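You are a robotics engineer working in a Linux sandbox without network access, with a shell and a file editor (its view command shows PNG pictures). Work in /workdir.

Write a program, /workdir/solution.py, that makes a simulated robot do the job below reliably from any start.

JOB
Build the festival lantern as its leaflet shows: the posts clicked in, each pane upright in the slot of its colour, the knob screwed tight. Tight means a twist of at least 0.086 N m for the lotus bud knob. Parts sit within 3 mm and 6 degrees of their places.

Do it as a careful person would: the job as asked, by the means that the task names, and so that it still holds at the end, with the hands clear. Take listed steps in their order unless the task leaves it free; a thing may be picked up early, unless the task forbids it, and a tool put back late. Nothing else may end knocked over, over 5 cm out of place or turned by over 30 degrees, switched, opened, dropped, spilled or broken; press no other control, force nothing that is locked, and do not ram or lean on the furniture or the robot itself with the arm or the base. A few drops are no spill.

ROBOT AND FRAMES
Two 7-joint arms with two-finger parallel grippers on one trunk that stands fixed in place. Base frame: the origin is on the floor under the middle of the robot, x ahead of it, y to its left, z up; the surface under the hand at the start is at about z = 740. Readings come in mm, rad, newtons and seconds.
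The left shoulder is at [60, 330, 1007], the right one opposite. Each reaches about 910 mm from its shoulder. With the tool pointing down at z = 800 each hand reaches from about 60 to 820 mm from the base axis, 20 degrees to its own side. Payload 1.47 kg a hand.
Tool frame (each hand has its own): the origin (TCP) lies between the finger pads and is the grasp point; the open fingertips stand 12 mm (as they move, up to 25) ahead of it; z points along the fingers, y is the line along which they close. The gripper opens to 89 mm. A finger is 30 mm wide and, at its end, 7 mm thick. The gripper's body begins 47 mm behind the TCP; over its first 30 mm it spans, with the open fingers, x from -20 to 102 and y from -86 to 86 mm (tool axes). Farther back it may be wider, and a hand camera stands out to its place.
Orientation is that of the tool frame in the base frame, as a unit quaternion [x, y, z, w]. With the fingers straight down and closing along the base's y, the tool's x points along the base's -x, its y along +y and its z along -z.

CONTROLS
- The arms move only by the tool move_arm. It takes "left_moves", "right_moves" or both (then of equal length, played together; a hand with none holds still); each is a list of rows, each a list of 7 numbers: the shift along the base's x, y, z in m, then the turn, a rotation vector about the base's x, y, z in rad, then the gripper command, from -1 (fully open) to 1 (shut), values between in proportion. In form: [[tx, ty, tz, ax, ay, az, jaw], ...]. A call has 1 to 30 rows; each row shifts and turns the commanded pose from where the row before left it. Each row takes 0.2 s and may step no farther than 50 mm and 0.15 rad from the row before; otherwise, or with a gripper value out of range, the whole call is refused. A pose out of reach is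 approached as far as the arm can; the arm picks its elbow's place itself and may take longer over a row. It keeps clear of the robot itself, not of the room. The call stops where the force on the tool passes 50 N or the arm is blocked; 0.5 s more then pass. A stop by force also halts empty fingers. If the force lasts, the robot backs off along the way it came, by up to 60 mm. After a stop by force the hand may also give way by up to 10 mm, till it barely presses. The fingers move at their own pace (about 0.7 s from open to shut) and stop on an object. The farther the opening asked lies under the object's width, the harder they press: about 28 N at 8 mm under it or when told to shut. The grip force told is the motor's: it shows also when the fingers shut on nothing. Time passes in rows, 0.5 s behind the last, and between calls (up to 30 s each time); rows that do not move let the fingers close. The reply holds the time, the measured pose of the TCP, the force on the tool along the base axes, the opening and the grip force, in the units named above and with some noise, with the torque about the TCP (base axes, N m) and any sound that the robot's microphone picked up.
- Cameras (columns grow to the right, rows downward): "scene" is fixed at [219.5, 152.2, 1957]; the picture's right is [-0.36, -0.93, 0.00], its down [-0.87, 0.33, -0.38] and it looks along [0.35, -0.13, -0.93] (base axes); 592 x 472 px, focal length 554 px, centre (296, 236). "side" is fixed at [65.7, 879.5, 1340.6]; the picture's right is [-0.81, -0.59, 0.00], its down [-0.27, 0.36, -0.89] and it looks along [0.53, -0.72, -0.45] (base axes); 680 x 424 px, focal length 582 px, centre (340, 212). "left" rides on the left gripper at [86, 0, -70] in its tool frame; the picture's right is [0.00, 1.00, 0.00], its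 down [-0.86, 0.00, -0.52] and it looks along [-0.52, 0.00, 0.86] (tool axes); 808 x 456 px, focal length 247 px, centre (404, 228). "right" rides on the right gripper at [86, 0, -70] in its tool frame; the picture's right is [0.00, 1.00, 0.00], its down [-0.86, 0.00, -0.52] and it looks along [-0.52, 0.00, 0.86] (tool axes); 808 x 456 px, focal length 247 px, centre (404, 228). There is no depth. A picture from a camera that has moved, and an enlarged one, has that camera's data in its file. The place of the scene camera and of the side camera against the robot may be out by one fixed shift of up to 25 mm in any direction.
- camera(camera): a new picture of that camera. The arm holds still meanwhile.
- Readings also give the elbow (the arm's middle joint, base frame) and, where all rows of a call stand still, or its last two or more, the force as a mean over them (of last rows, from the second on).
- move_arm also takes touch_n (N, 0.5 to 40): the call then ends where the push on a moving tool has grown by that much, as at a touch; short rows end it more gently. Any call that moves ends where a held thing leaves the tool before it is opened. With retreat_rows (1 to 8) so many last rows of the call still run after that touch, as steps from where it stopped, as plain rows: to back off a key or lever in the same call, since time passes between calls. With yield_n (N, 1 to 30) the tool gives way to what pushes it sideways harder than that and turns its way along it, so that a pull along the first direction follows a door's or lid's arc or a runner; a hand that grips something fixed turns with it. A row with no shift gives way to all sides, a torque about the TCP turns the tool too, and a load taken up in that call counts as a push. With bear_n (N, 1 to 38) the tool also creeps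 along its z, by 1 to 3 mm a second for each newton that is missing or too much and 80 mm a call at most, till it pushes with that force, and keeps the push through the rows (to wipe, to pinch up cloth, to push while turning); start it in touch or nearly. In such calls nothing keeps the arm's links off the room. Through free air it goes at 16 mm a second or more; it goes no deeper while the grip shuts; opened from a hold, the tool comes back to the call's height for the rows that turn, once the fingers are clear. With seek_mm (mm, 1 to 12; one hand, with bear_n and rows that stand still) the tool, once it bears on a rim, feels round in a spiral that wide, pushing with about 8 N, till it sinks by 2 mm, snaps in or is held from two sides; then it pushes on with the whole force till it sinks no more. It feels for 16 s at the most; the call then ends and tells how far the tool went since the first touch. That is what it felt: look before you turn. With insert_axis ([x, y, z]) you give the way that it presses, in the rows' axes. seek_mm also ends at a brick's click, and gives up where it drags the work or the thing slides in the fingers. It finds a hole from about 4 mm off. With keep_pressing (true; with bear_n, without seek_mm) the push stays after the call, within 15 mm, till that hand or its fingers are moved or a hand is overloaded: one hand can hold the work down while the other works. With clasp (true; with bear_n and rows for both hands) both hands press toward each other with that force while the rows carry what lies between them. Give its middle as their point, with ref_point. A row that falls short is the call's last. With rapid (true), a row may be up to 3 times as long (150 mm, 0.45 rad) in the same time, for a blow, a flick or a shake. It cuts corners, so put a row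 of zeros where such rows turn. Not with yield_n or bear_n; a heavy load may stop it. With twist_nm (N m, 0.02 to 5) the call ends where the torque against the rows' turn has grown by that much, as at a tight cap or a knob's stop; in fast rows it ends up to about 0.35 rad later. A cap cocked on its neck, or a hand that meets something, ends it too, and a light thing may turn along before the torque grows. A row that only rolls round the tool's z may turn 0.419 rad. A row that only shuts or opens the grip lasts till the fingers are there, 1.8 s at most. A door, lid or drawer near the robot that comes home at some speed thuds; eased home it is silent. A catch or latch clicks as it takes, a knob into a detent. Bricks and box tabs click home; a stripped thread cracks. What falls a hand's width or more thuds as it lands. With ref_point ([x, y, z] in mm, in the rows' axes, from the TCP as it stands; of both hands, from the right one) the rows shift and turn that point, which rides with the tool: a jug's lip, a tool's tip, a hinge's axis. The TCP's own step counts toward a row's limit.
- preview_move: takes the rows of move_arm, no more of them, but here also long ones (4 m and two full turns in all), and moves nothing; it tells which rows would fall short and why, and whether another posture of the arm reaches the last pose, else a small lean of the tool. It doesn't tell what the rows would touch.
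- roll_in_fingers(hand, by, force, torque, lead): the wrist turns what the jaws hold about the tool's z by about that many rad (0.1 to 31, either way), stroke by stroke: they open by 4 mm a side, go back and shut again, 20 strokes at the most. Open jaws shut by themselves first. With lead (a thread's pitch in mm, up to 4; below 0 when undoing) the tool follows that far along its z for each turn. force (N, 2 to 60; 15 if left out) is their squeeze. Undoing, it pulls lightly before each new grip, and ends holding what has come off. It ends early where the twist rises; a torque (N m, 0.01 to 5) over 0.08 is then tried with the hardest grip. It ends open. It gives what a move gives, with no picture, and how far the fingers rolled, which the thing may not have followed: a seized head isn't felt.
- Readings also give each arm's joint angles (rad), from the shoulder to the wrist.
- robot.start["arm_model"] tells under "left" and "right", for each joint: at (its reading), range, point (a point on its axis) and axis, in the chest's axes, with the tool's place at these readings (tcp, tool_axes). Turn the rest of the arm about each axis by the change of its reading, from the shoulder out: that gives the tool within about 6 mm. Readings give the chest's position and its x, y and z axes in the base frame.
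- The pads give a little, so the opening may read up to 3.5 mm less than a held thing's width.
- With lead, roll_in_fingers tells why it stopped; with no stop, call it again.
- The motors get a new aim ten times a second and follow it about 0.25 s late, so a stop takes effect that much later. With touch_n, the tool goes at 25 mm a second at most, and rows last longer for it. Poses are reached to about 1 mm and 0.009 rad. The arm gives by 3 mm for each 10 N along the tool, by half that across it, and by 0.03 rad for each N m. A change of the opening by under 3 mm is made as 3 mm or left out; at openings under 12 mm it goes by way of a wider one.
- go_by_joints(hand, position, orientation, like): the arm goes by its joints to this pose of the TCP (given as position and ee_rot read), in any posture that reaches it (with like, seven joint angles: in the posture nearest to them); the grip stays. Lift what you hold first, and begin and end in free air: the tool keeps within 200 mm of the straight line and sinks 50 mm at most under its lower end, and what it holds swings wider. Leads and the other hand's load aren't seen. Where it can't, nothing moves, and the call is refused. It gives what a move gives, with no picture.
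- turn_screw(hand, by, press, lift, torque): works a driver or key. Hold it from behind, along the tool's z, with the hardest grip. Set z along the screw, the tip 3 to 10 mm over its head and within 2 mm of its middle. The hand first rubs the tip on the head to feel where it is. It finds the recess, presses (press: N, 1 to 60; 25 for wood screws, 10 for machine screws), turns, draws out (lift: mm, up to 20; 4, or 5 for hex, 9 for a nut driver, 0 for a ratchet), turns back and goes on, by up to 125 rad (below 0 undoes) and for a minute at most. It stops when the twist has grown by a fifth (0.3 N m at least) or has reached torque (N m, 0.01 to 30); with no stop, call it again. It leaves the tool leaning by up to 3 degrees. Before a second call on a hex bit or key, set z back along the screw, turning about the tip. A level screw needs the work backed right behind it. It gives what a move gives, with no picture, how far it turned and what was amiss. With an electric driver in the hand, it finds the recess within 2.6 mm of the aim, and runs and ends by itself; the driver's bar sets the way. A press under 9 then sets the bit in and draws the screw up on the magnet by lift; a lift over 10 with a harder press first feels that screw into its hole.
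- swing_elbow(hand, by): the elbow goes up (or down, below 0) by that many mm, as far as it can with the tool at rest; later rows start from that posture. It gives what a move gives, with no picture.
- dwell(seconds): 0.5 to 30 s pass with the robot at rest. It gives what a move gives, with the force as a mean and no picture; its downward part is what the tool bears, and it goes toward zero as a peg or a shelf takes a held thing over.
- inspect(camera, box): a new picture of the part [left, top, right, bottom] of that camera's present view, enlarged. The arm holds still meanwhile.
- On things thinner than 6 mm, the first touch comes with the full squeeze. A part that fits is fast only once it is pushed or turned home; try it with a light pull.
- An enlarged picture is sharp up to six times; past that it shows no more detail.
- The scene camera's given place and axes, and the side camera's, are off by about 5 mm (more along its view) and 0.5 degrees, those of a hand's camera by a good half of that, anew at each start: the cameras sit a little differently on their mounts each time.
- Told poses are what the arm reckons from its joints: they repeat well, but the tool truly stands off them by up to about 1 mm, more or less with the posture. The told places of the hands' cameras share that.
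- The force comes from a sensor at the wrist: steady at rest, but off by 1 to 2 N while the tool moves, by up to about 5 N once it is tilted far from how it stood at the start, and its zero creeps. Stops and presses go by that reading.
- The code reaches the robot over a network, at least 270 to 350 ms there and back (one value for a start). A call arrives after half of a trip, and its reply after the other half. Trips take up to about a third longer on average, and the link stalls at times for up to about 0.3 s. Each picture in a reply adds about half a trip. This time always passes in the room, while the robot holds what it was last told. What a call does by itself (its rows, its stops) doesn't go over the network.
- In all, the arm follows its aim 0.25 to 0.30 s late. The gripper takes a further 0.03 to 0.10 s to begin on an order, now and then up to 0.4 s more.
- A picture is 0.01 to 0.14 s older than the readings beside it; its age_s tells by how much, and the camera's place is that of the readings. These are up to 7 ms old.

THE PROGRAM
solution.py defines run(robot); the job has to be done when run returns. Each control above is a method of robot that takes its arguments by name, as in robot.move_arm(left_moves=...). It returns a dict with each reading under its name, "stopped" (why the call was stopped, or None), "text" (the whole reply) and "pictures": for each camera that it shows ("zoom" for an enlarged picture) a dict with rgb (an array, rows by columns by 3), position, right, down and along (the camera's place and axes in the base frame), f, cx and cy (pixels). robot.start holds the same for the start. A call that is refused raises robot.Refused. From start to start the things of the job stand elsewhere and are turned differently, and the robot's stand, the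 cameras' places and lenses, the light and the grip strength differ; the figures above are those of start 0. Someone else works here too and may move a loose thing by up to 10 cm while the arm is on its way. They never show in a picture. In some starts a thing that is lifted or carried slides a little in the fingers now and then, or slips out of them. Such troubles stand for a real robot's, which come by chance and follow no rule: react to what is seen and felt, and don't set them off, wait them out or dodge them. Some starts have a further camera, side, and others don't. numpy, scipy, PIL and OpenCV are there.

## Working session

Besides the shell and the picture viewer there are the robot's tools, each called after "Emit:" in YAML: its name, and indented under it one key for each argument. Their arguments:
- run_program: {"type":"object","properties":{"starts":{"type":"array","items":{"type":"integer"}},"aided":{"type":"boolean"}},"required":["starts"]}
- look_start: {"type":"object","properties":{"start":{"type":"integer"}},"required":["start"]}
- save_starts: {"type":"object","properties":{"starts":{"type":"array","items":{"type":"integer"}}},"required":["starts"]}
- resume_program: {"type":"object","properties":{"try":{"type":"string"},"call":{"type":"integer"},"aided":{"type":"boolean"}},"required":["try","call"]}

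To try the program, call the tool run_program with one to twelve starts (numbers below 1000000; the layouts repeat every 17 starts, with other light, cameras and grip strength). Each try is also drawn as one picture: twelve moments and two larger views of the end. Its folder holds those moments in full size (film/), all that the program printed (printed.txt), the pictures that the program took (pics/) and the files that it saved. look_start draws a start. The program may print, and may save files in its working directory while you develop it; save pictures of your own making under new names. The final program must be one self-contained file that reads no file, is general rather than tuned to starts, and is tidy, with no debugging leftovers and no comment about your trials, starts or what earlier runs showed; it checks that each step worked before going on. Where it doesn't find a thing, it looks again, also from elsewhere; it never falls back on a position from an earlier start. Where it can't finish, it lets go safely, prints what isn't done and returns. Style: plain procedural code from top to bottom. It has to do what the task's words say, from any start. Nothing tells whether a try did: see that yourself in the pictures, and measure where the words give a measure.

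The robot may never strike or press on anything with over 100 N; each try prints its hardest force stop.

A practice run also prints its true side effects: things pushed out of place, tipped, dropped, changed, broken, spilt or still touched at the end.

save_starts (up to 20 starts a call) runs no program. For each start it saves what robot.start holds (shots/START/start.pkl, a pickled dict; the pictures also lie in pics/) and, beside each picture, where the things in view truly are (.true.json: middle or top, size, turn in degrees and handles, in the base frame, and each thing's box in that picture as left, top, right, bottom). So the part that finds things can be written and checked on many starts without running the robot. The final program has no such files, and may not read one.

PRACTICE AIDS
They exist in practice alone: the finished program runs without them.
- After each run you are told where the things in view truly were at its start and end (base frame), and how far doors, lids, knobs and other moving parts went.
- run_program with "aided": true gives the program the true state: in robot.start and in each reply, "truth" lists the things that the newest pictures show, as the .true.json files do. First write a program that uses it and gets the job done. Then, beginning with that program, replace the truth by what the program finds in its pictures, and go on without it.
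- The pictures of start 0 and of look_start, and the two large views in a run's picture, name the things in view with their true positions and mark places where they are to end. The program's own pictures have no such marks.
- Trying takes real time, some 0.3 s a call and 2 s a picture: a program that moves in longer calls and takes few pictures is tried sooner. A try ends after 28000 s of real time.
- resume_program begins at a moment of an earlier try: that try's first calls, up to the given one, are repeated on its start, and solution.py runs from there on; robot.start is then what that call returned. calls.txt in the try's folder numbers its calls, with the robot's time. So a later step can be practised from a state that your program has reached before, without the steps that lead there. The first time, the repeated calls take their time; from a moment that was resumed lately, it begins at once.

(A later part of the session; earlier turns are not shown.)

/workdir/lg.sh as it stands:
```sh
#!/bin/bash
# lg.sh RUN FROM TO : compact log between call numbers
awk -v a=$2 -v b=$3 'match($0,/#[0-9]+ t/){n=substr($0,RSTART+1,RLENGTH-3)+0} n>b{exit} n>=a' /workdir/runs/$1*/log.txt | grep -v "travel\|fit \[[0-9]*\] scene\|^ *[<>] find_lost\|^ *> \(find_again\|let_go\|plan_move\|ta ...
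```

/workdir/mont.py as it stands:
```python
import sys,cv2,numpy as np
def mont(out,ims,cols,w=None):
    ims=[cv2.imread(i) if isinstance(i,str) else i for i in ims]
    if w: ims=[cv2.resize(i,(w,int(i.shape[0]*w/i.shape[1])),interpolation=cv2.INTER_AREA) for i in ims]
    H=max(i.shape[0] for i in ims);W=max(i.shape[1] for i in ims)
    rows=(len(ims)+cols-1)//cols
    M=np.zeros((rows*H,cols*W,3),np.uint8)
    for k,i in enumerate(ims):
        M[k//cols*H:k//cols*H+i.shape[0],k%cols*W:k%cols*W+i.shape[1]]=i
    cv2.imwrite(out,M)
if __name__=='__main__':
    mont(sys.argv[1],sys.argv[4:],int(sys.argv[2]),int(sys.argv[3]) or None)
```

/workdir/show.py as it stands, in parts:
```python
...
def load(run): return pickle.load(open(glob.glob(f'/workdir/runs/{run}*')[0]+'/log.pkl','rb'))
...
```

```bash
cd /workdir; ./lg.sh 023_start3 385 397 | sed 's/ T \[[^]]*\]//'; sed -n 2133,2142p runs/023_start3/log.txt | cut -c1-200
```

```text
#385 t740 r1 [421.9 -20.7 883.7] F [0.5 0.8 -0.3] w 4.8 26.1 
#386 t741 r1 [421.8 -20.4 882.9] F [0.5 0.6 -0.4] w 4.8 26.2 
#387 t742 r1 [421.9 -20.5 881.8] F [0.3 0.6 -0.5] w 4.8 26.1 
#388 t743 r1 [421.8 -20.3 880.7] F [0.4 0.5 -0.4] w 4.8 26.2 
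#389 t744 r1 [421.7 -20. 878.9] F [0.3 0.8 -0.2] w 4.8 26.1 
< enter True 
> lower pane 2 @base
#390 t746 r9 T3 [421.7 -20. 871.3] F [0.2 0.4 0.3] w 4.8 26.7 STOP7 the force on the tool changed 
< lower True 
< insert True 
< put True (2s)
> release pane 2 @base right
> stand_free pane 2 right
#391 t749 r6 [421.7 -20. 871.3] F [0.7 0.6 -0.3] w 10.8 0.1 
#392 t751 r6 [421.7 -20. 871.3] F [0.7 0.7 -0.2] w 16.7 0.1 
fit [221] right pane 2 [422.3 -18.5 757.9] yaw -113.9 z [1. -0.6] moved [0.2 0.1 -0. ] 0.5deg ev 0.72 0.28 101
< stand_free None 
#394 t753 r1 [421.7 -20. 871.3] F [0.6 0.6 -0.2] w 16.7 0.2 
#395 t754 r2 [420.7 -21. 935.7] F [0.6 0.3 -0.7] w 16.7 0.0 
> fit_seated pane 2 @base [view:right view:left]
fit [222, 223] right base [485.1 -46.6 739.8] yaw 6.7 z [0.1 -0.1] moved [-0.3 -0.1 0. ] 0.1deg ev 0.89 0.73 717
fit [222, 223] right pane 2 [421.7 -18.7 758.1] yaw -112.5 z [-1.4 0.6] moved [-0.2 0.4 0.1] 0.9deg ev 0.95 0.50 322
< fit_seated True 
< release True 
< bring True (5s)
CHECKPOINT 397 straighten pane 2
> straighten pane 2
< straighten True 
CHECKPOINT 397 bring pane 4
> bring pane 4 [@base]
< plan_move [@base right grip0/5 3.14 3.14] 
> grasp pane 4 right grip0/5 3.14
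CHECKPOINT 891 set_panes_upright 
> set_panes_upright
 > look_over_panes
  #892 t1708  l25  [ 419.6  699.5 1039.7] F [0.3 1.1 0. ] T [-190   60   10] w 88.9 0.1  
  #893 t1710  l1  [ 419.6  699.6 1040.5] F [ 0.1  1.3 -0.4] T [-220    0   10] w 88.9 0.1  
  #894 t1715  r22  [ 419.8 -701.2 1039.2] F [ 1.4  0.4 -0.6] T [-20 210   0] w 16.7 0.1  
  fit [512] scene base [486.6 -47.2 740.4] yaw 6.9 z [0.  0.1] moved [-0. -0. -0.] 0.1deg ev 0.69 0.32 374
 < look_over_panes None 
< set_panes_upright True 
CHECKPOINT 895 bring frame
```

```bash
cd /workdir; ./lg.sh 023_start3 433 763 | sed 's/ T \[[^]]*\]//' | grep -v "^#\|^fit" | awk '{printf "%s; ", $0}' | cut -c1-5000
```

```text
< look_at True ; < grasp True ; < take True ; > put pane 1 @base 3.14; > watch left pane 1 @base; < watch True ; > find base view:right [486.3 -46.8 757.8] 150; < find True ; < look_at_joint False (4s); > watch left pane 1 @base; < watch True ; > find base view:right [487.3 -47.7 757.8] 150; < find True ; < look_at_joint False (5s); > watch left pane 1 @base; < watch True ; > find base view:right [487.3 -47.8 757.8] 150; < find True ; < look_at_joint False (4s); < put False (15s); > put_back pane 1 @rack; > put pane 1 @rack 0.00; > watch left pane 1 @rack; < watch True ; < look_at_joint True ; > insert pane 1 @rack 0.00; < look_at_joint True ; > enter pane 1 @rack 0.00 [0. 0. 0.] [0.5 0.5 -0.4]; < enter True ; > lower pane 1 @rack; < lower True ; < insert True ; < put True (3s); > release pane 1 @rack right; > fit_seated pane 1 @rack [view:right view:left]; < fit_seated True ; < release True ; < put_back True (3s); < plan_move [@base right grip0/5 3.14 3.14] ; > grasp pane 1 right grip0/5 3.14; < look_at True ; < grasp True ; < take True ; > put pane 1 @base 3.14; > watch left pane 1 @base; < watch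 True ; > find base view:right [487.3 -47.7 757.8] 150; < find True ; < look_at_joint False (4s); > watch left pane 1 @base; < watch True ; > find base view:right [487.2 -47.8 757.8] 150; < find True ; < look_at_joint False (4s); > watch left pane 1 @base; < watch True ; > find base view:right [485. -48.6 757.8] 150; < find True ; < look_at_joint False (4s); < put False (15s); > put_back pane 1 @rack; > put pane 1 @rack 0.00; > watch left pane 1 @rack; < watch True ; < look_at_joint True ; > insert pane 1 @rack 0.00; < look_at_joint True ; > enter pane 1 @rack 0.00 [0. 0. 0.] [1. 0.4 -0.6]; < enter False ; > enter pane 1 @rack 0.00 [-0. -1. 0.] [1. 0.4 -0.6]; < enter False ; > enter pane 1 @rack 0.00 [-0.8 -0.9 0. ] [1. 0.4 -0.6]; < enter True ; > lower pane 1 @rack; < lower True ; < insert True ; < put True (3s); > release pane 1 @rack right; > fit_seated pane 1 @rack [view:right view:left]; < fit_seated True ; < release True ; < put_back True (3s); < plan_move [@base right grip15/5 3.14 3.14] ; > grasp pane 1 right grip15/5 3.14; < look_at True ; < grasp True ; < take True ; > put pane 1 @base 3.14; > watch left pane 1 @base; < watch True ; > find base view:right [486.9 -47.8 757.8] 150; < find True ; < look_at_joint False (4s); > watch left pane 1 @base; < watch True ; > find base view:right [486.9 -47.6 757.8] 150; < find True ; < look_at_joint False (4s); > watch left pane 1 @base; < watch True ; > find base view:right [486.9 -47.5 757.8] 150; < find True ; < look_at_joint False (4s); < put False (15s); > put_back pane 1 @rack; > put pane 1 @rack 0.00; > watch left pane 1 @rack; < watch True ; < look_at_joint True ; > insert pane 1 @rack 0.00; < look_at_joint True ; > enter pane 1 @rack 0.00 [0. 0. 0.] [1. 0.3 -0.3]; < enter True ; > lower pane 1 @rack; < lower True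 ; < insert True ; < put True (3s); > release pane 1 @rack right; > fit_seated pane 1 @rack [view:right view:left]; < fit_seated True ; < release True ; < put_back True (4s); < plan_move [@base right grip0/5 3.14 3.14] ; > grasp pane 1 right grip0/5 3.14; < look_at True ; < grasp True ; < take True ; > put pane 1 @base 3.14; > watch left pane 1 @base; < watch True ; > find base view:right [486.9 -47.4 757.8] 150; < find True ; < look_at_joint False (4s); > watch left pane 1 @base; < watch True ; > find base view:right [487.3 -48. 757.8] 150; < find True ; < look_at_joint False (4s); > watch left pane 1 @base; < watch True ; > find base view:right [487. -47.5 757.8] 150; < find True ; < look_at_joint False (5s); < put False (15s); > put_back pane 1 @rack; > put pane 1 @rack 0.00; > watch left pane 1 @rack; < watch True ; < look_at_joint True ; > insert pane 1 @rack 0.00; < look_at_joint True ; > enter pane 1 @rack 0.00 [0. 0. 0.] [1.4 0.4 -1. ]; < enter True ; > lower pane 1 @rack; < lower True ; < insert True ; < put True (2s); > release pane 1 @rack right; > fit_seated pane 1 @rack [view:right view:left]; < fit_seated True ; < release True ; < put_back True (3s); < plan_move [@base left grip30/5 0.00 3.14] ; > grasp pane 1 left grip30/5 0.00; < look_at True ; < grasp True ; < take True ; > put pane 1 @base 3.14; > watch right pane 1 @base; < watch True ; < look_at_joint True (2s); > insert pane 1 @base 3.14; < look_at_joint True ; > enter pane 1 @base 3.14 [0. 0. 0.] [-0.9 2.1 -1.3]; < enter True ; > lower pane 1 @base; < lower True ; < insert True ; < put True (4s); > release pane 1 @base left; > stand_free pane 1 left; < stand_free None ; > fit_seated pane 1 @base [view:left view:right]; < fit_seated True ; < release True ; < bring True (87s); CHECKPOINT 763 straighten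 pane 1; > straighten pane 1; < straighten True ; CHECKPOINT 763 bring pane 6; > bring pane 6 [@base]; < plan_move [@base right grip0/5 3.14 0.00] ; > grasp pane 6 right grip0/5 3.14; 
```

```bash
cd /workdir; W=170 ./lg.sh 023_start3 433 452 | sed 's/ T \[[^]]*\]//' | grep -v "^#" | head -40
```

```text
fit [250] right rack [639.2 -234.9 739.6] yaw -92.5 z [0. 0.] moved [0.1 -0.1 -0.4] 0.1deg ev 0.85 0.42 373
fit [251] right pane 1 [552.1 -231.1 745.6] yaw -93.0 z [0.3 0.1] moved [0.3 0.3 -0. ] 0.6deg ev 0.96 0.67 247
< look_at True 
< grasp True 
< take True 
> put pane 1 @base 3.14
> watch left pane 1 @base
< watch True 
fit [252, 253, 254] right pane 1 [543.6 -6.3 906.4] yaw 126.1 z [-0.3 -0.7] moved [1.3 -1. 0.9] 0.6deg ev 0.76 0.72 513
fit [252, 253, 254] right base [487. -47.6 739.5] yaw 6.6 z [0. 0.1] moved [0.7 -0.8 -0.5] 0.1deg ev 0.77 0.54 1082
fit [255, 256, 257] right pane 1 [543.7 -6. 906. ] yaw 126.1 z [-0.3 -1.1] moved [0.1 0.4 -0.4] 0.4deg ev 0.76 0.71 522
fit [255, 256, 257] right base [487.3 -47.8 739.6] yaw 6.7 z [0. 0.1] moved [-0. 0. -0.4] 0.1deg ev 0.77 0.54 1070
fit [258, 259, 260] right pane 1 [543.6 -6.2 906.2] yaw 126.2 z [-0.2 -0.8] moved [0.8 -0.2 0.6] 0.6deg ev 0.77 0.71 509
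fit [258, 259, 260] right base [487.2 -47.8 739.2] yaw 6.7 z [0. 0.1] moved [-0.1 -0. -0.4] 0.1deg ev 0.77 0.54 1070
> find base view:right [486.3 -46.8 757.8] 150
fit [261] right base [487.3 -47.7 739.8] yaw 6.7 z [-0. 0.1] moved [-0.4 0.6 -0.2] 0.1deg ev 0.87 0.57 400
< find True 
< look_at_joint False (4s)
> watch left pane 1 @base
< watch True 
fit [262, 263, 264] right pane 1 [544.4 -7.1 906. ] yaw 126.2 z [-0.2 -0.7] moved [1.2 -0.6 0.4] 0.5deg ev 0.72 0.72 527
fit [262, 263, 264] right base [487.5 -47.7 739.7] yaw 6.7 z [-0. 0.1] moved [0.2 0.1 -0.3] 0.1deg ev 0.74 0.55 1092
fit [265, 266, 267] right pane 1 [544.9 -6.9 905.9] yaw 126.0 z [-0.3 -1.1] moved [0.5 0.2 -0.1] 0.4deg ev 0.75 0.72 532
fit [265, 266, 267] right base [487.4 -47.7 739.7] yaw 6.7 z [-0. 0.1] moved [0.2 0.1 -0.3] 0.1deg ev 0.74 0.55 1090
fit [268, 269, 270] right pane 1 [544.4 -7.3 906.3] yaw 126.3 z [-0.1 -0.7] moved [0.7 -0.1 0.6] 0.5deg ev 0.72 0.72 522
fit [268, 269, 270] right base [487.4 -47.7 739.5] yaw 6.6 z [-0. 0.1] moved [-0. -0. -0.2] 0.1deg ev 0.76 0.55 1090
> find base view:right [487.3 -47.7 757.8] 150
fit [271] right base [487.3 -47.8 739.9] yaw 6.7 z [-0. 0.1] moved [-0.4 0.6 -0.1] 0.1deg ev 0.86 0.57 400
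< find True 
< look_at_joint False (5s)
```

```bash
cd /workdir; python3 mont.py v/a.png 3 640 runs/023_start3/f0252.jpg runs/023_start3/f0253.jpg runs/023_start3/f0254.jpg
```

```text
(no output)
```

View /workdir/v/a.png

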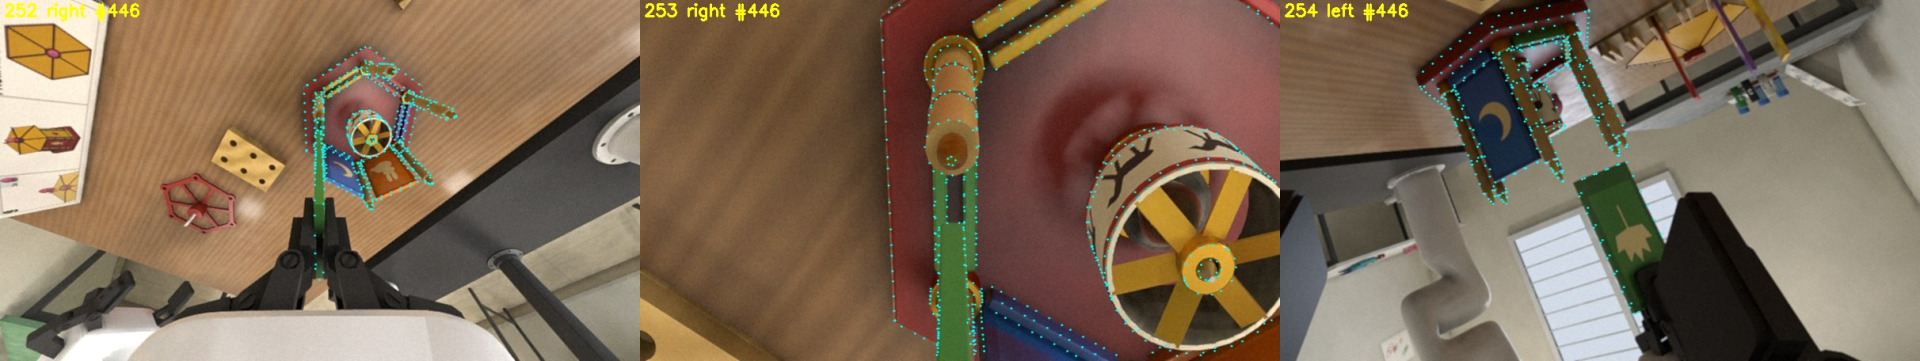

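```bash
cd /workdir; W=150 ./lg.sh 023_start3 885 1000 | sed 's/ T \[[^]]*\]//' | grep "^fit\|CHECK" | awk 'NR%2==0' | head -40
```

```text
fit [510, 511] right base [486.6 -47.2 740.4] yaw 6.8 z [-0. 0.1] moved [0.1 -0.2 0.4] 0.0deg ev 0.87 0.63 253
CHECKPOINT 891 straighten pane 5
CHECKPOINT 895 bring frame
fit [521, 522, 523] left frame [485.8 -46.7 905.9] yaw -52.7 z [-0.2 0.7] moved [-0.9 0.4 -0.2] 0.2deg ev 0.78 0.68 1200
fit [524, 525, 526] left frame [485.8 -46.6 905.9] yaw -52.8 z [-0.3 0.7] moved [-0.4 -0.2 -0.2] 0.2deg ev 0.78 0.68 1200
fit [527, 528] left frame [485.8 -46.7 901.3] yaw -53.2 z [-0.2 0.1] moved [-0. 0.1 -0.2] 0.1deg ev 0.79 0.69 800
fit [529, 530] left base [485.2 -46.2 739.8] yaw 6.6 z [-0.1 0. ] moved [-0.3 0.1 -0.2] 0.2deg ev 0.87 0.56 359
CHECKPOINT 928 bring roof
fit [536, 537, 538] right roof [485.8 -46.5 951.9] yaw 5.1 z [0.4 0.2] moved [0.3 -0.2 -0.1] 1.4deg ev 0.89 0.69 1200
fit [539, 540, 541] right roof [486.4 -46.1 951.6] yaw 6.0 z [0.6 0.4] moved [-1.4 -0.9 -0.4] 0.8deg ev 0.80 0.67 1200
fit [542, 543] right roof [486.1 -46.3 931.5] yaw 6.5 z [-0.2 -0.3] moved [0.1 0.1 -0.1] 0.3deg ev 0.90 0.72 800
fit [544, 545] right base [486.4 -46.5 740. ] yaw 6.9 z [-0. -0.] moved [0.8 -0.7 -0. ] 0.2deg ev 0.70 0.55 196
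CHECKPOINT 962 bring knob
fit [549, 550, 551] right knob [484.1 -47.8 958.9] yaw -34.6 z [1.7 2.1] moved [-1.3 -1.2 -1.2] 2.5deg ev 0.90 0.61 470
fit [552, 553, 554] right knob [483.9 -48. 958.6] yaw -34.6 z [1.9 2.3] moved [-0.2 -0.3 0.1] 2.7deg ev 0.92 0.61 473
fit [555, 556] right knob [485. -46.7 951.5] yaw -34.6 z [0.5 0.7] moved [-0.3 -0.2 -0.3] 0.2deg ev 0.93 0.63 353
fit [557, 558] left base [486. -45.3 739.6] yaw 6.0 z [-0. 0.1] moved [-0.2 1.2 -0.1] 0.9deg ev 0.00 0.00 0
```

```bash
cd /workdir; python3 mont.py v/a.png 3 640 runs/023_start3/f0510.jpg runs/023_start3/f0511.jpg runs/023_start3/f0521.jpg runs/023_start3/f0523.jpg runs/023_start3/f0529.jpg runs/023_start3/f0530.jpg runs/023_start3/f0538.jpg runs/023_start3/f0545.jpg runs/023_start3/f0551.jpg
```

```text
(no output)
```

View /workdir/v/a.png

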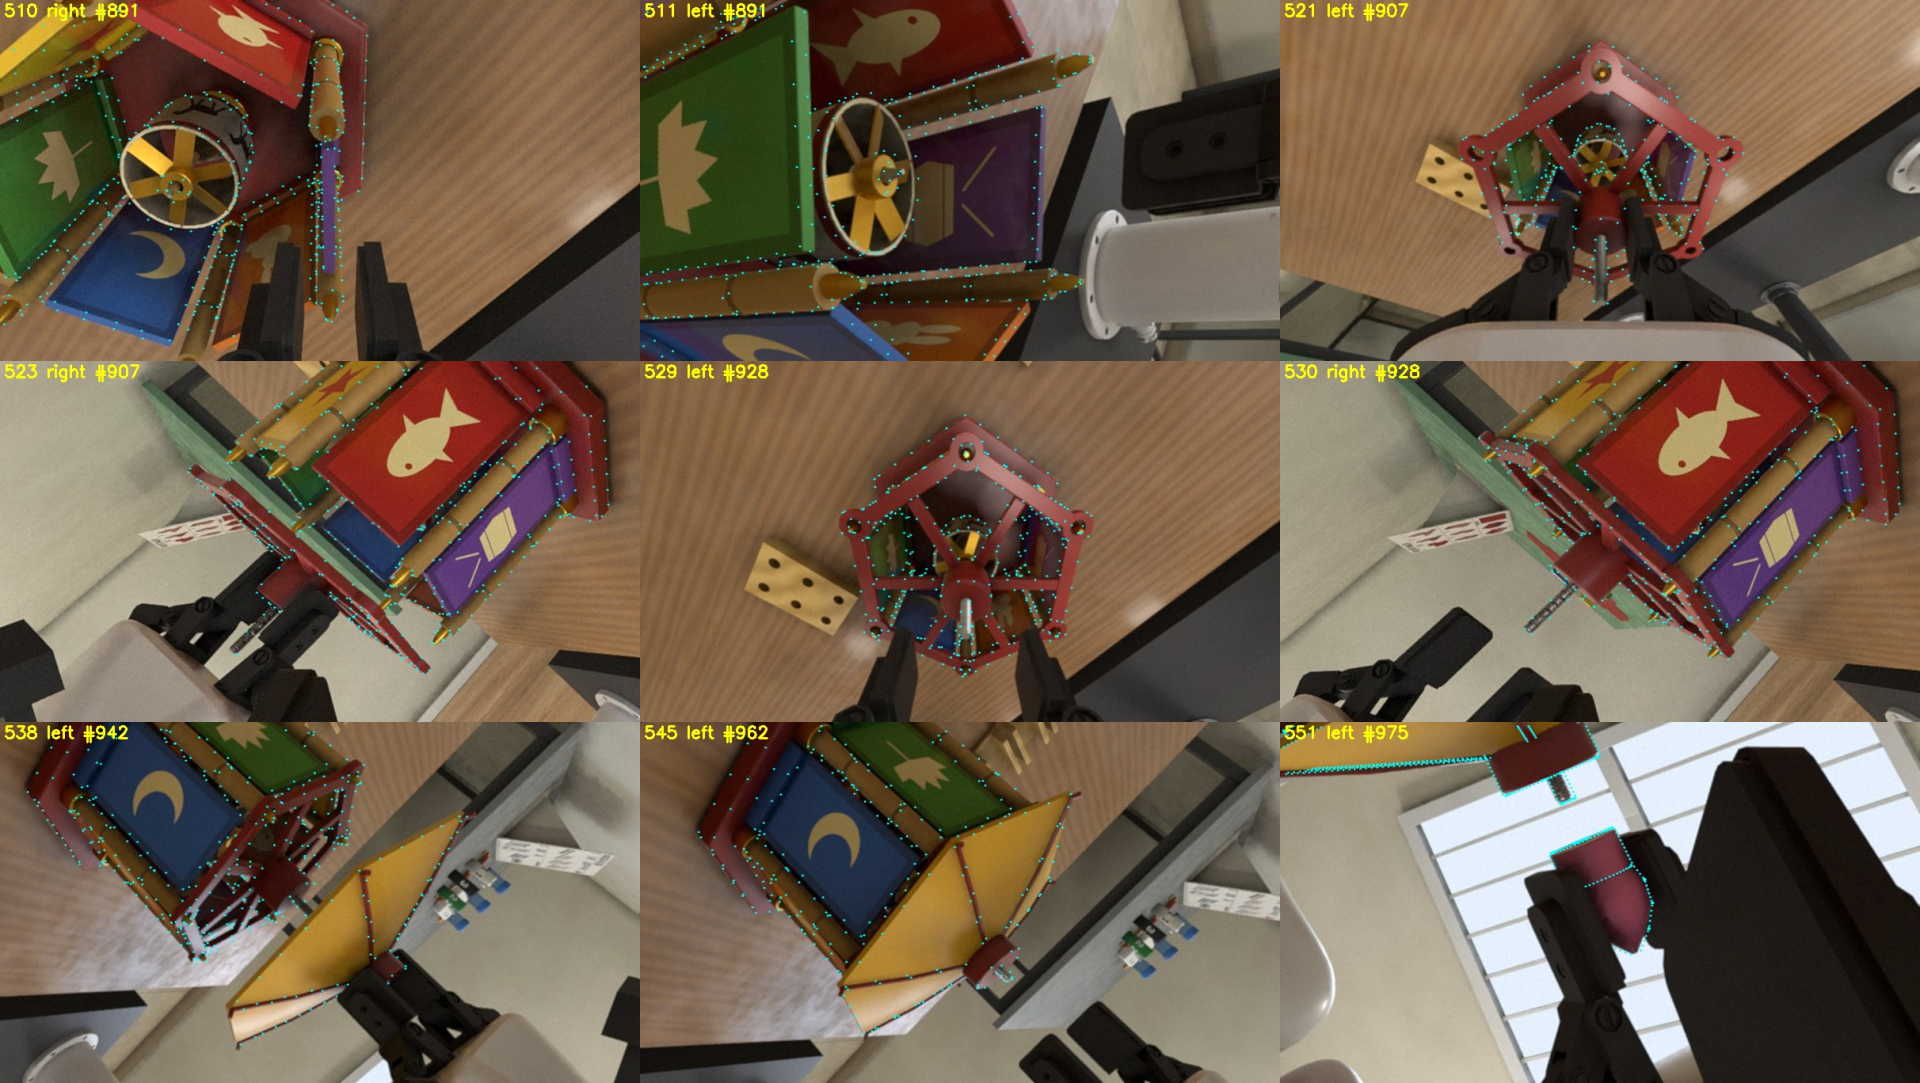

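```bash
cd /workdir; python3 -c "
import cv2,numpy as np
def c(n,b):
    im=cv2.imread(f'runs/023_start3/f{n:04d}.jpg'); h,w=im.shape[:2]
    im=im[int(b[1]*h):int(b[3]*h),int(b[0]*w):int(b[2]*w)]; return cv2.resize(im,(600,420),interpolation=cv2.INTER_CUBIC)
a=np.hstack([c(511,(.25,.6,.75,1)),c(521,(.4,.4,.75,.85)),c(529,(.35,.5,.7,.95))])
cv2.imwrite('v/a.png',a)
"; ls runs/023_start3 | grep -v "^f0\|^ck"
```

```text
calls.txt
film.png
log.txt
printed.txt
snaps.bin
solution.py
```

View /workdir/v/a.png

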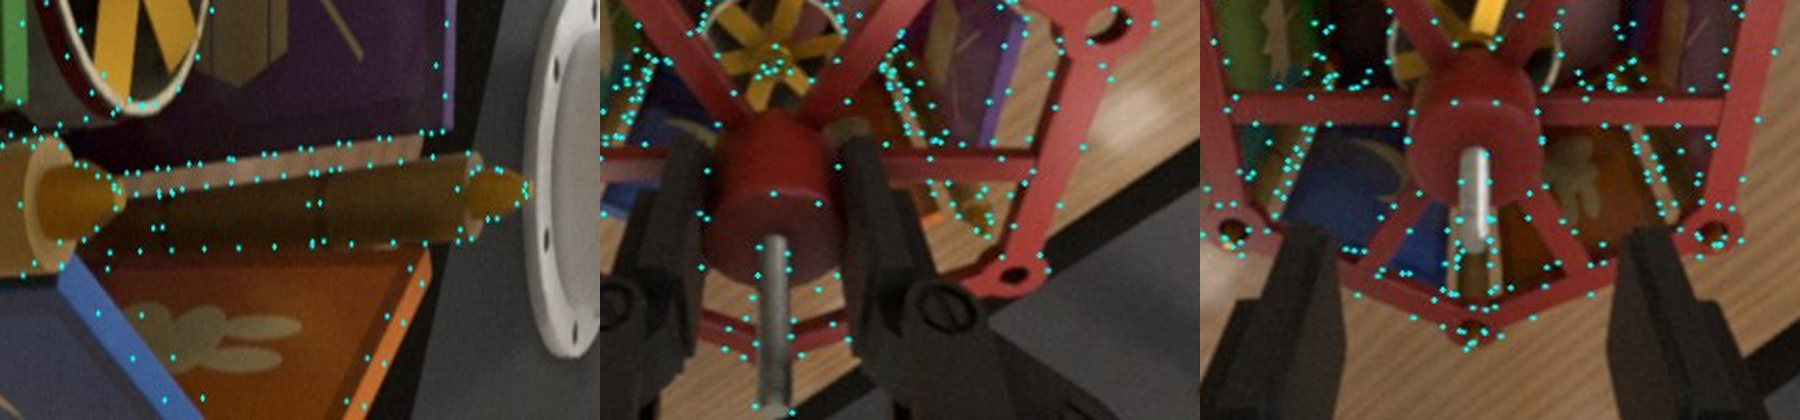

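```bash
cd /workdir; W=175 ./lg.sh 023_start7 795 832 | sed 's/ T \[[^]]*\]//' | grep -v "fit.*base" | head -60
```

```text
#797 t1455 r23 [419.5 -700.1 1039.3] F [0.7 -0.8 -0.1] w 50.8 0.2 
#798 t1460 l17 [523.7 299.8 833.7] F [0.3 0.8 -0.6] w 41.6 0.1 
fit [394] left knob [524.4 300.6 739.7] yaw 56.5 z [0. 0.] moved [0.1 0.5 -0.3] 0.0deg ev 0.82 0.71 147
< look_at True 
#800 t1461 l1 [524.6 300.2 828.3] F [0.5 0.8 -0.5] w 41.6 0.0 
#801 t1464 l2 T5 [523.6 300.7 768.8] F [0.3 1. -0.5] w 41.6 0.0 
#802 t1466 l1 T5 [523.8 300.6 768.8] F [0.5 0.7 -0.6] w 41.6 0.0 
#803 t1468 l1 [523.9 300.3 768.7] F [0.3 0.7 -0.4] w 26.0 25.1 
< grasp True 
#804 t1469 l1 T6 [524.1 300.6 780.7] F [0.5 0.9 -0.5] w 26.0 25.5 
< take True 
> put knob @roof 4.91
#805 t1475 l20 [520.8 5.4 991.1] F [0.4 0.8 -0.6] w 26.0 25.3 
> watch right knob @roof
#806 t1480 r23 [579.2 -215.9 929.5] F [0.8 -0.6 -0.2] w 88.8 0.3 
< watch True 
fit [395, 396, 397] left knob [520. 5.5 961.1] yaw 34.9 z [0.4 -0.5] moved [-1.3 0.2 -1. ] 0.6deg ev 0.91 0.59 394
fit [398, 399, 400] left knob [520.4 5.2 962.3] yaw 35.3 z [0.1 -0.8] moved [2.1 -1.7 0.6] 0.8deg ev 0.78 0.57 388
< look_at_joint True 
> insert knob @roof 6.22
#810 t1484 l1 T5 [520.8 5.5 982.8] F [0.5 0.9 -0.5] w 26.0 25.7 
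fit [401, 402] left knob [519.9 5.3 952.4] yaw 35.7 z [0.4 -0.2] moved [-0.2 0.1 -0.4] 0.4deg ev 0.95 0.58 309
< look_at_joint True 
> enter knob @roof 6.22 [0. 0. 0.] [0.3 0.7 -0.4]
#813 t1486 l1 [520.8 5.4 980.1] F [0.5 0.9 -0.4] w 26.0 25.3 
#814 t1488 l1 [521. 5.4 980.3] F [0.7 1. -0.5] w 26.0 25.3 
#815 t1489 l1 [521. 5.7 978.5] F [0.2 0.9 -0.6] w 26.0 25.8 
#816 t1490 l1 [521.3 5.7 977.4] F [0.2 0.9 -0.3] w 26.0 25.4 
#817 t1491 l1 [520.7 5.6 975.9] F [0.3 0.8 -0.4] w 26.0 25.2 
#818 t1492 l1 [521.4 5.6 974.6] F [0.3 0.9 -0.2] w 26.0 25.4 
< enter True 
> lower knob @roof
#819 t1493 l8 T3 [521.5 5.4 974.6] F [0.3 1. -0.1] w 26.0 25.2 STOP3 the force on the tool changed 
< lower True 
< insert True 
< put True (2s)
> screw knob @roof
#820 t1514 roll_in_fingers l0 {'by': 20, 'force': 15, 'torque': 0.13, 'lead': 1.0} [521.2 4.9 971.4] F [0.4 1. -0.4] w 0.0 21.4 the grip shut on nothing heard: 
#821 t1515 l1 [521.3 4.9 971.4] F [0.4 0.8 -0.4] w 41.2 0.2 
> knob_gap @roof
< knob_gap None 
< screw False 
> release knob @roof left
#824 t1518 l1 [521.3 4.9 971.4] F [0.4 0.7 -0.3] w 41.2 0.1 
#825 t1519 l2 [519.9 5.2 1036.2] F [0.5 0.8 -0.6] w 41.2 0.1 
> fit_seated knob @roof [view:left view:right]
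fit [405, 406] left knob [520.8 5.9 936. ] yaw 39.6 z [0.9 -1.5] moved [0. 0.8 -0.4] 1.6deg ev 0.35 0.14 273
< fit_seated False 
< release False 
> find_seated knob scene
> fit_seated knob @roof [view:scene]
< fit_seated False 
< find_seated False 
> find knob view:scene
< find False 
> find_seated knob side
> fit_seated knob @roof [view:side]
fit [410] side knob [520.7 4.8 936.6] yaw 39.6 z [0.6 -0.9] moved [-0. -0.2 -0.2] 1.0deg ev 0.34 0.09 177
< fit_seated False 
< find_seated False 
```

```bash
cd /workdir; for r in 0 3 9 10 14; do echo "== $r"; awk '/bring knob \[@roof/{p=1} p' runs/023_start$r/log.txt | sed 's/ T \[[^]]*\]//' | grep -A30 "> enter" | grep "^ *#\|knob_gap [0-9-]" | sed 's/^ *//; s/  */ /g; s/{.by.: 20[^}]*}//; s/stopped in row//' | cut -c1-190 | tail -n +5 | head -14; done; grep "#820 " runs/023_start7/log.txt | cut -c150-900
```

```text
== 0
#772 t1351 r1 [508.4 -18.8 973.4] F [-0.3 0. -0.6] w 26.1 22.0 
#773 t1352 r1 [508.3 -18.6 971.9] F [-0.1 -0.2 -0.2] w 26.1 22.0 
#774 t1354 r8 {'touch_n': 3} [508.2 -18.4 970. ] F [-0.4 -0.3 0. ] w 26.1 21.7  4 (right hand): the force on the tool changed by as much as was asked; the commanded pose now lies on the row'
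#775 t1415 roll_in_fingers r0  [506. -18.9 972.6] F [-0.2 0.1 -0.7] w 38.2 0.0 fingers rolled: 18.326 | strokes: 7
#776 t1416 r1 [506. -18.9 972.6] F [-0.1 0.1 -0.8] w 41.3 0.1 
< knob_gap 1.50 
#779 t1423 r22 {'touch_n': 5} [508.9 -16.8 965.8] F [-0.5 0.3 -0.5] w 41.3 0.0 
#780 t1424 r1 {'touch_n': 5} [508.7 -16.8 965.9] F [-0.5 0.1 -0.9] w 41.3 0.0 
#781 t1486 roll_in_fingers r0  [505.7 -18.1 967.2] F [-0.4 -0.1 -0.9] w 38.2 0.0 fingers rolled: 18.326 | strokes: 7
#782 t1488 r1 [505.7 -18.1 967.2] F [-0.3 0.1 -1. ] w 41.3 0.1 
< knob_gap -1.00 
#785 t1495 r22 {'touch_n': 5} [507.8 -18.2 965.6] F [-0.3 -0.2 -0.8] w 41.3 0.1 
#786 t1496 r1 {'touch_n': 5} [507.6 -17.1 963.8] F [-0.3 0.1 -1.2] w 41.3 0.1 
#787 t1510 roll_in_fingers r0  [507.1 -17.5 963.8] F [-0.4 0.1 -0.8] w 38.2 0.1 the twist at the wrist rose to the torque asked for fingers rolled: 1.1 | strokes: 3 | stopped: the twist at t
== 3
#984 t1870 r1 [485.8 -45.6 978.5] F [ 1.4 0.4 -0.5] w 26.4 27.1 
#985 t1871 r1 [485.9 -46.1 977.2] F [ 1.2 0.3 -0.5] w 26.4 27.9 
#986 t1872 r1 [486. -46. 975.] F [ 1.6 0.2 -0.4] w 26.4 28.0 
#987 t1873 r1 [486.3 -45.8 974.6] F [ 1.2 0.4 -0.2] w 26.4 27.8 
#988 t1874 r1 [486.2 -45.7 974.6] F [ 0.8 -0.2 3.4] w 26.4 28.1 
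#989 t1875 r1 [485.8 -46.1 976.4] F [ 1.4 0.2 -0.5] w 26.4 27.2 
#990 t1876 r1 [487. -46. 975.5] F [ 1.3 0.3 -0.6] w 26.4 27.3 
#991 t1877 r1 [487.1 -46.1 974.8] F [ 1.2 0.3 -0.4] w 26.4 27.4 
#992 t1878 r1 [486.9 -46. 974.8] F [1.1 0. 1.4] w 26.4 27.1 
#993 t1880 r1 [487.1 -45.8 974.8] F [1.5 0.1 4.3] w 26.4 26.9 
#994 t1881 r1 [486.8 -45.9 975.1] F [ 1.1 0.2 -0.6] w 26.4 26.8 
#995 t1882 r1 [485.2 -45.8 974.3] F [ 1.3 0.1 -0.1] w 26.4 26.6 
#996 t1883 r1 [485.2 -45.8 974.2] F [ 1.2 -0.2 1.4] w 26.4 26.8 
#997 t1884 r1 [485.7 -45.3 974. ] F [ 0.9 -1.6 3.3] w 26.4 27.1 
== 9
#686 t1269 l1 [501.9 -25.3 977.7] F [ 0.3 0.2 -0.5] w 26.0 27.0 
#687 t1270 l1 [501.9 -25.2 977.6] F [ 0.2 0.4 -0.5] w 26.0 27.5 
#688 t1271 l1 [501.9 -25.6 977.3] F [ 0.1 0.2 -0.7] w 26.0 27.3 
#689 t1272 l1 [502.1 -25.7 976.3] F [ 0.7 -0.1 -0.5] w 26.0 27.7 
#690 t1273 l1 [501.9 -25.6 974.7] F [1. 0.3 0.1] w 26.0 27.2 
#691 t1274 l1 [501.9 -25.6 974.6] F [1. 0.4 1.7] w 26.0 27.1 
#692 t1276 l1 [502. -25.6 974.7] F [-0.2 1.5 5.4] w 26.0 27.5 
#693 t1277 l1 [501.8 -25.6 975.1] F [ 1. 0.4 -0.3] w 26.0 27.2 
#694 t1278 l1 [502.2 -25.5 974.7] F [1. 0.1 0.2] w 26.0 27.4 
#695 t1279 l1 [502.7 -25.5 974.5] F [0.9 0.4 1.7] w 26.0 27.1 
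#696 t1281 l1 [501.7 -25.3 972.6] F [ 0.3 1.3 -2. ] w 26.0 26.7 
#697 t1282 l8 {'touch_n': 3} [501.7 -25. 970.5] F [ 0.1 0.5 -0.3] w 26.0 27.0  4 (left hand): the force on the tool changed by as much as was asked; the commanded pose now lies on the row's 
#698 t1347 roll_in_fingers l0  [501.6 -23.5 967.1] F [ 0.9 -0.4 -0.5] w 38.5 0.1 fingers rolled: 19.024 | strokes: 7
#699 t1348 l1 [501.7 -23.5 967. ] F [ 1. -0.3 -0.6] w 41.2 0.0 
== 10
#779 t1398 l1 [477.6 2.5 977.7] F [-0.1 -0.1 -0.4] w 26.7 27.5 
#780 t1399 l1 [478.6 2.3 977.9] F [-0.1 -0.2 -0.8] w 26.7 27.8 
#781 t1400 l1 [478.2 2. 976.6] F [-0.2 -0.2 -0.5] w 26.7 27.5 
#782 t1401 l1 [477.8 2.2 975.5] F [ 0. -0.2 -0.5] w 26.7 27.2 
#783 t1402 l1 [478. 1.9 974.8] F [-0.3 -0.3 -0.3] w 26.7 27.3 
#784 t1403 l1 [477.7 1.8 974.6] F [-0.3 0.4 2.4] w 26.7 27.5 
#785 t1404 l1 [477.5 1.7 977.5] F [ 0. 0.1 -0.5] w 26.7 27.4 
#786 t1406 l1 [477.4 3. 977.4] F [ 0. 0.1 -0.9] w 26.7 27.5 
#787 t1407 l1 [478.9 2.8 976.4] F [ 0. 0.2 -0.7] w 26.7 27.4 
#788 t1408 l1 [478.7 2.6 975.1] F [-0.2 0.1 -0.7] w 26.7 27.5 
#789 t1409 l1 [478.6 3.6 974.7] F [-0.3 0.2 1.6] w 26.7 27.4 
#790 t1410 l1 [478.9 3.5 974.7] F [-0.2 0.3 2.6] w 26.7 26.7 
#791 t1411 l1 [478.9 3.3 976.3] F [ 0. 0.2 -0.5] w 26.7 27.0 
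#792 t1412 l1 [476.4 2.8 975.4] F [ 0. -0.1 -0.5] w 26.7 27.6 
== 14
#747 t1415 l1 [516.9 -4.8 976.2] F [-0.2 0.1 0.2] w 26.4 21.5 
#748 t1416 l1 [516.9 -4.6 974.8] F [-0.3 0.2 0.2] w 26.4 21.8 
#749 t1417 l1 [516.6 -4.9 972.9] F [-0.4 0.4 0.3] w 26.4 21.7 
#750 t1418 l8 {'touch_n': 3} [516.6 -4.6 970.5] F [-0.7 0.4 0.9] w 26.4 21.5  3 (left hand): the force on the tool changed by as much as was asked; the commanded pose now lies on the row's l
#751 t1481 roll_in_fingers l0  [516.3 -2. 970.5] F [0. 0.4 0.3] w 38.8 0.0 fingers rolled: 19.024 | strokes: 7
#752 t1482 l1 [516.3 -2. 970.5] F [-0.1 0.4 0.2] w 41.6 0.0 
< knob_gap 1.50 
#755 t1486 l25 {'touch_n': 5} [515.3 -2.8 969.7] F [-0.5 0.1 0.3] w 41.6 0.1 left hand out of reach, approached as far as the arm can: row 5 (row 5: joint 7 at its end (1 is at the shoulder)
#756 t1488 l21 {'touch_n': 5} [516.8 -0.9 969. ] F [-0.2 0.2 0.4] w 41.6 0.0 left hand out of reach, approached as far as the arm can: row 1 (row 1: joint 7 at its end (1 is at the shoulder)
#757 t1489 l21 {'touch_n': 5} [517. -0.6 968.9] F [-0.3 0.3 0.3] w 41.6 0.1 left hand out of reach, approached as far as the arm can: row 1 (row 1: joint 7 at its end (1 is at the shoulder);
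#758 t1549 roll_in_fingers l0  [516. -2. 967.7] F [0.1 0.3 0. ] w 38.4 0.0 fingers rolled: 15.359 | strokes: 6
#759 t1550 l1 [516. -2. 967.7] F [0. 0.3 0. ] w 41.6 0.1 
< knob_gap -1.00 
#762 t1553 l24 {'touch_n': 5} [516.4 -2.3 967. ] F [-0.4 0.3 0.2] w 41.6 0.1 left hand out of reach, approached as far as the arm can: row 4 (row 4: joint 7 at its end (1 is at the shoulder)
21.4 the grip shut on nothing heard: thud | fingers rolled: 3.316 | strokes: 2 | stopped: the grip shut on nothing
```

```bash
cd /workdir; python3 mont.py v/a.png 3 640 runs/023_start7/f0397.jpg runs/023_start7/f0400.jpg runs/023_start7/f0402.jpg
```

```text
(no output)
```

View /workdir/v/a.png

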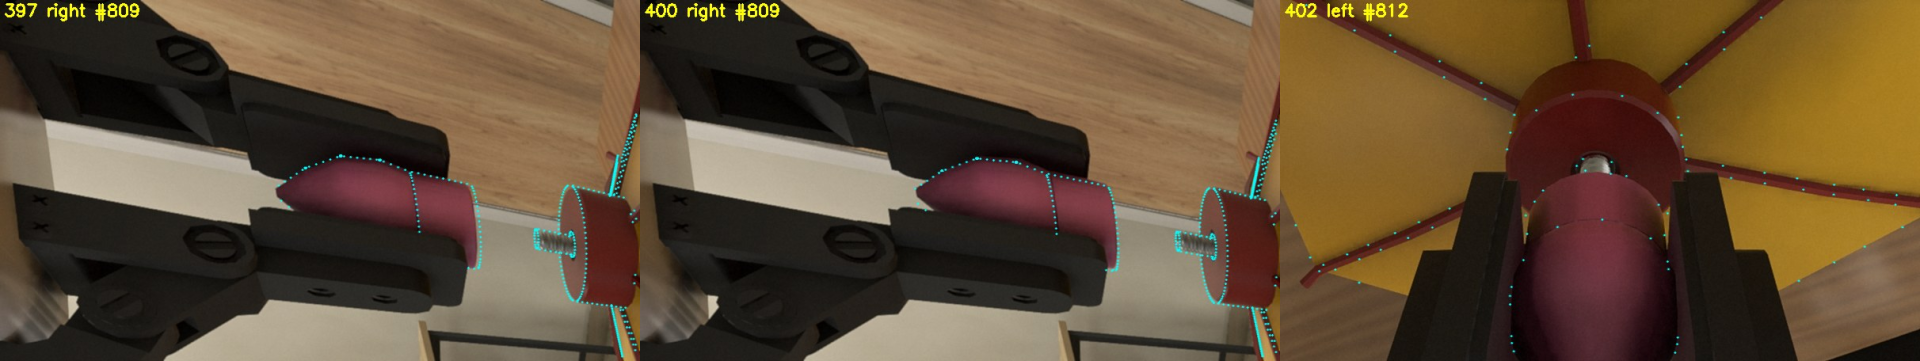

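```bash
cd /workdir; python3 -c "
import cv2,numpy as np,json,glob
def c(r,n,b):
    im=cv2.imread(f'runs/{r}/f{n:04d}.jpg'); h,w=im.shape[:2]
    im=im[int(b[1]*h):int(b[3]*h),int(b[0]*w):int(b[2]*w)]; return cv2.resize(im,(900,520),interpolation=cv2.INTER_CUBIC)
a=np.vstack([np.hstack([c('023_start7',397,(.4,.35,1,.9)),c('023_start7',400,(.4,.35,1,.9))]),np.hstack([c('023_start3',551,(.25,.05,.8,.7)),c('023_start3',554,(.25,.05,.8,.7))])])
cv2.imwrite('v/a.png',a)
for t in json.load(open(glob.glob('shots/0/pics/*scene*.true.json')[0])) if glob.glob('shots/0/pics/*scene*.true.json') else []:
    if 'knob' in str(t): print(t)
"; ls shots/0 shots/0/pics
```

```text
shots/0:
pics
start.pkl

shots/0/pics:
000_left.json
000_left.png
000_left.true.json
000_right.json
000_right.png
000_right.true.json
000_scene.json
000_scene.png
000_scene.true.json
000_side.json
000_side.png
000_side.true.json
```

View /workdir/v/a.png

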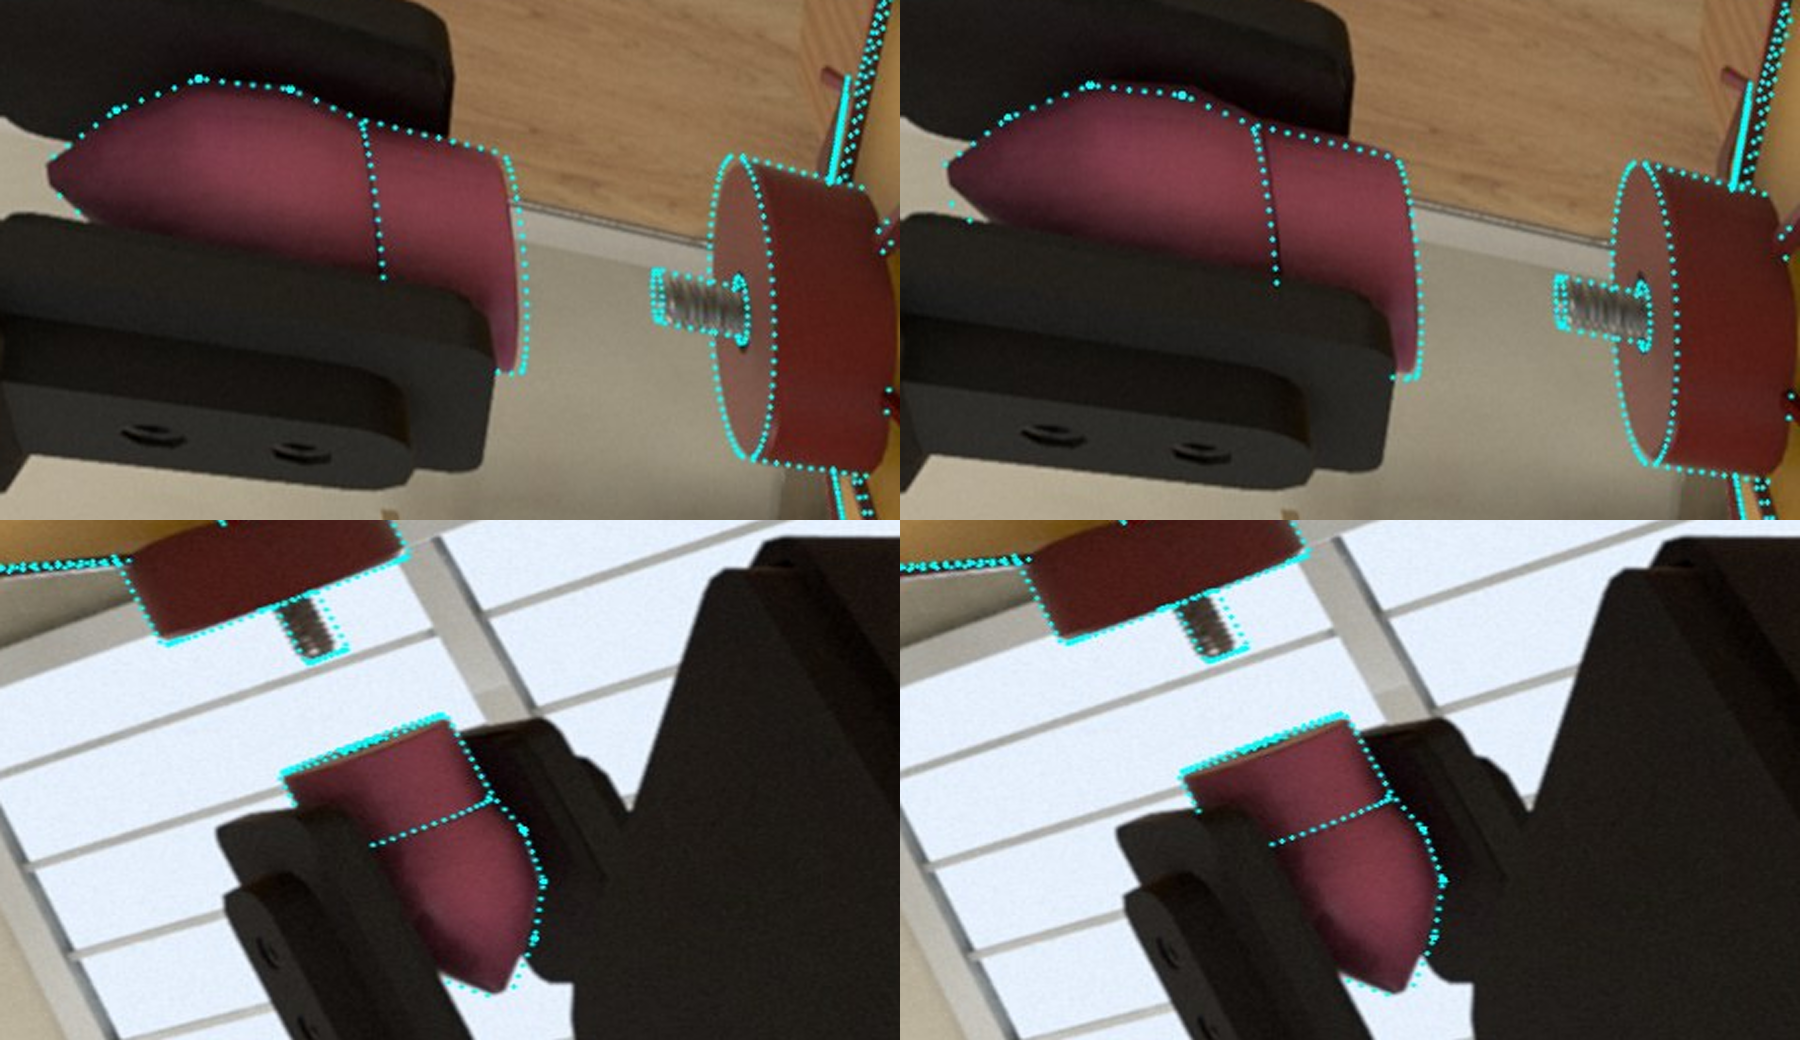

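```bash
cd /workdir; python3 -c "
import json
d=json.load(open('shots/0/pics/000_scene.true.json')); d=d if isinstance(d,list) else d.get('things',d)
for t in d:
    if 'knob' in str(t) or 'bud' in str(t) or 'roof' in str(t): print(t)
"
```

```text
{'name': 'lantern roof', 'centre': [574.0, -524.0, 762.0], 'size': [208.0, 180.0, 44.0], 'yaw': 31.0, 'tilt': 0, 'foot_top_z': [740.0, 784.0], 'box': [469, 164, 550, 245]}
```

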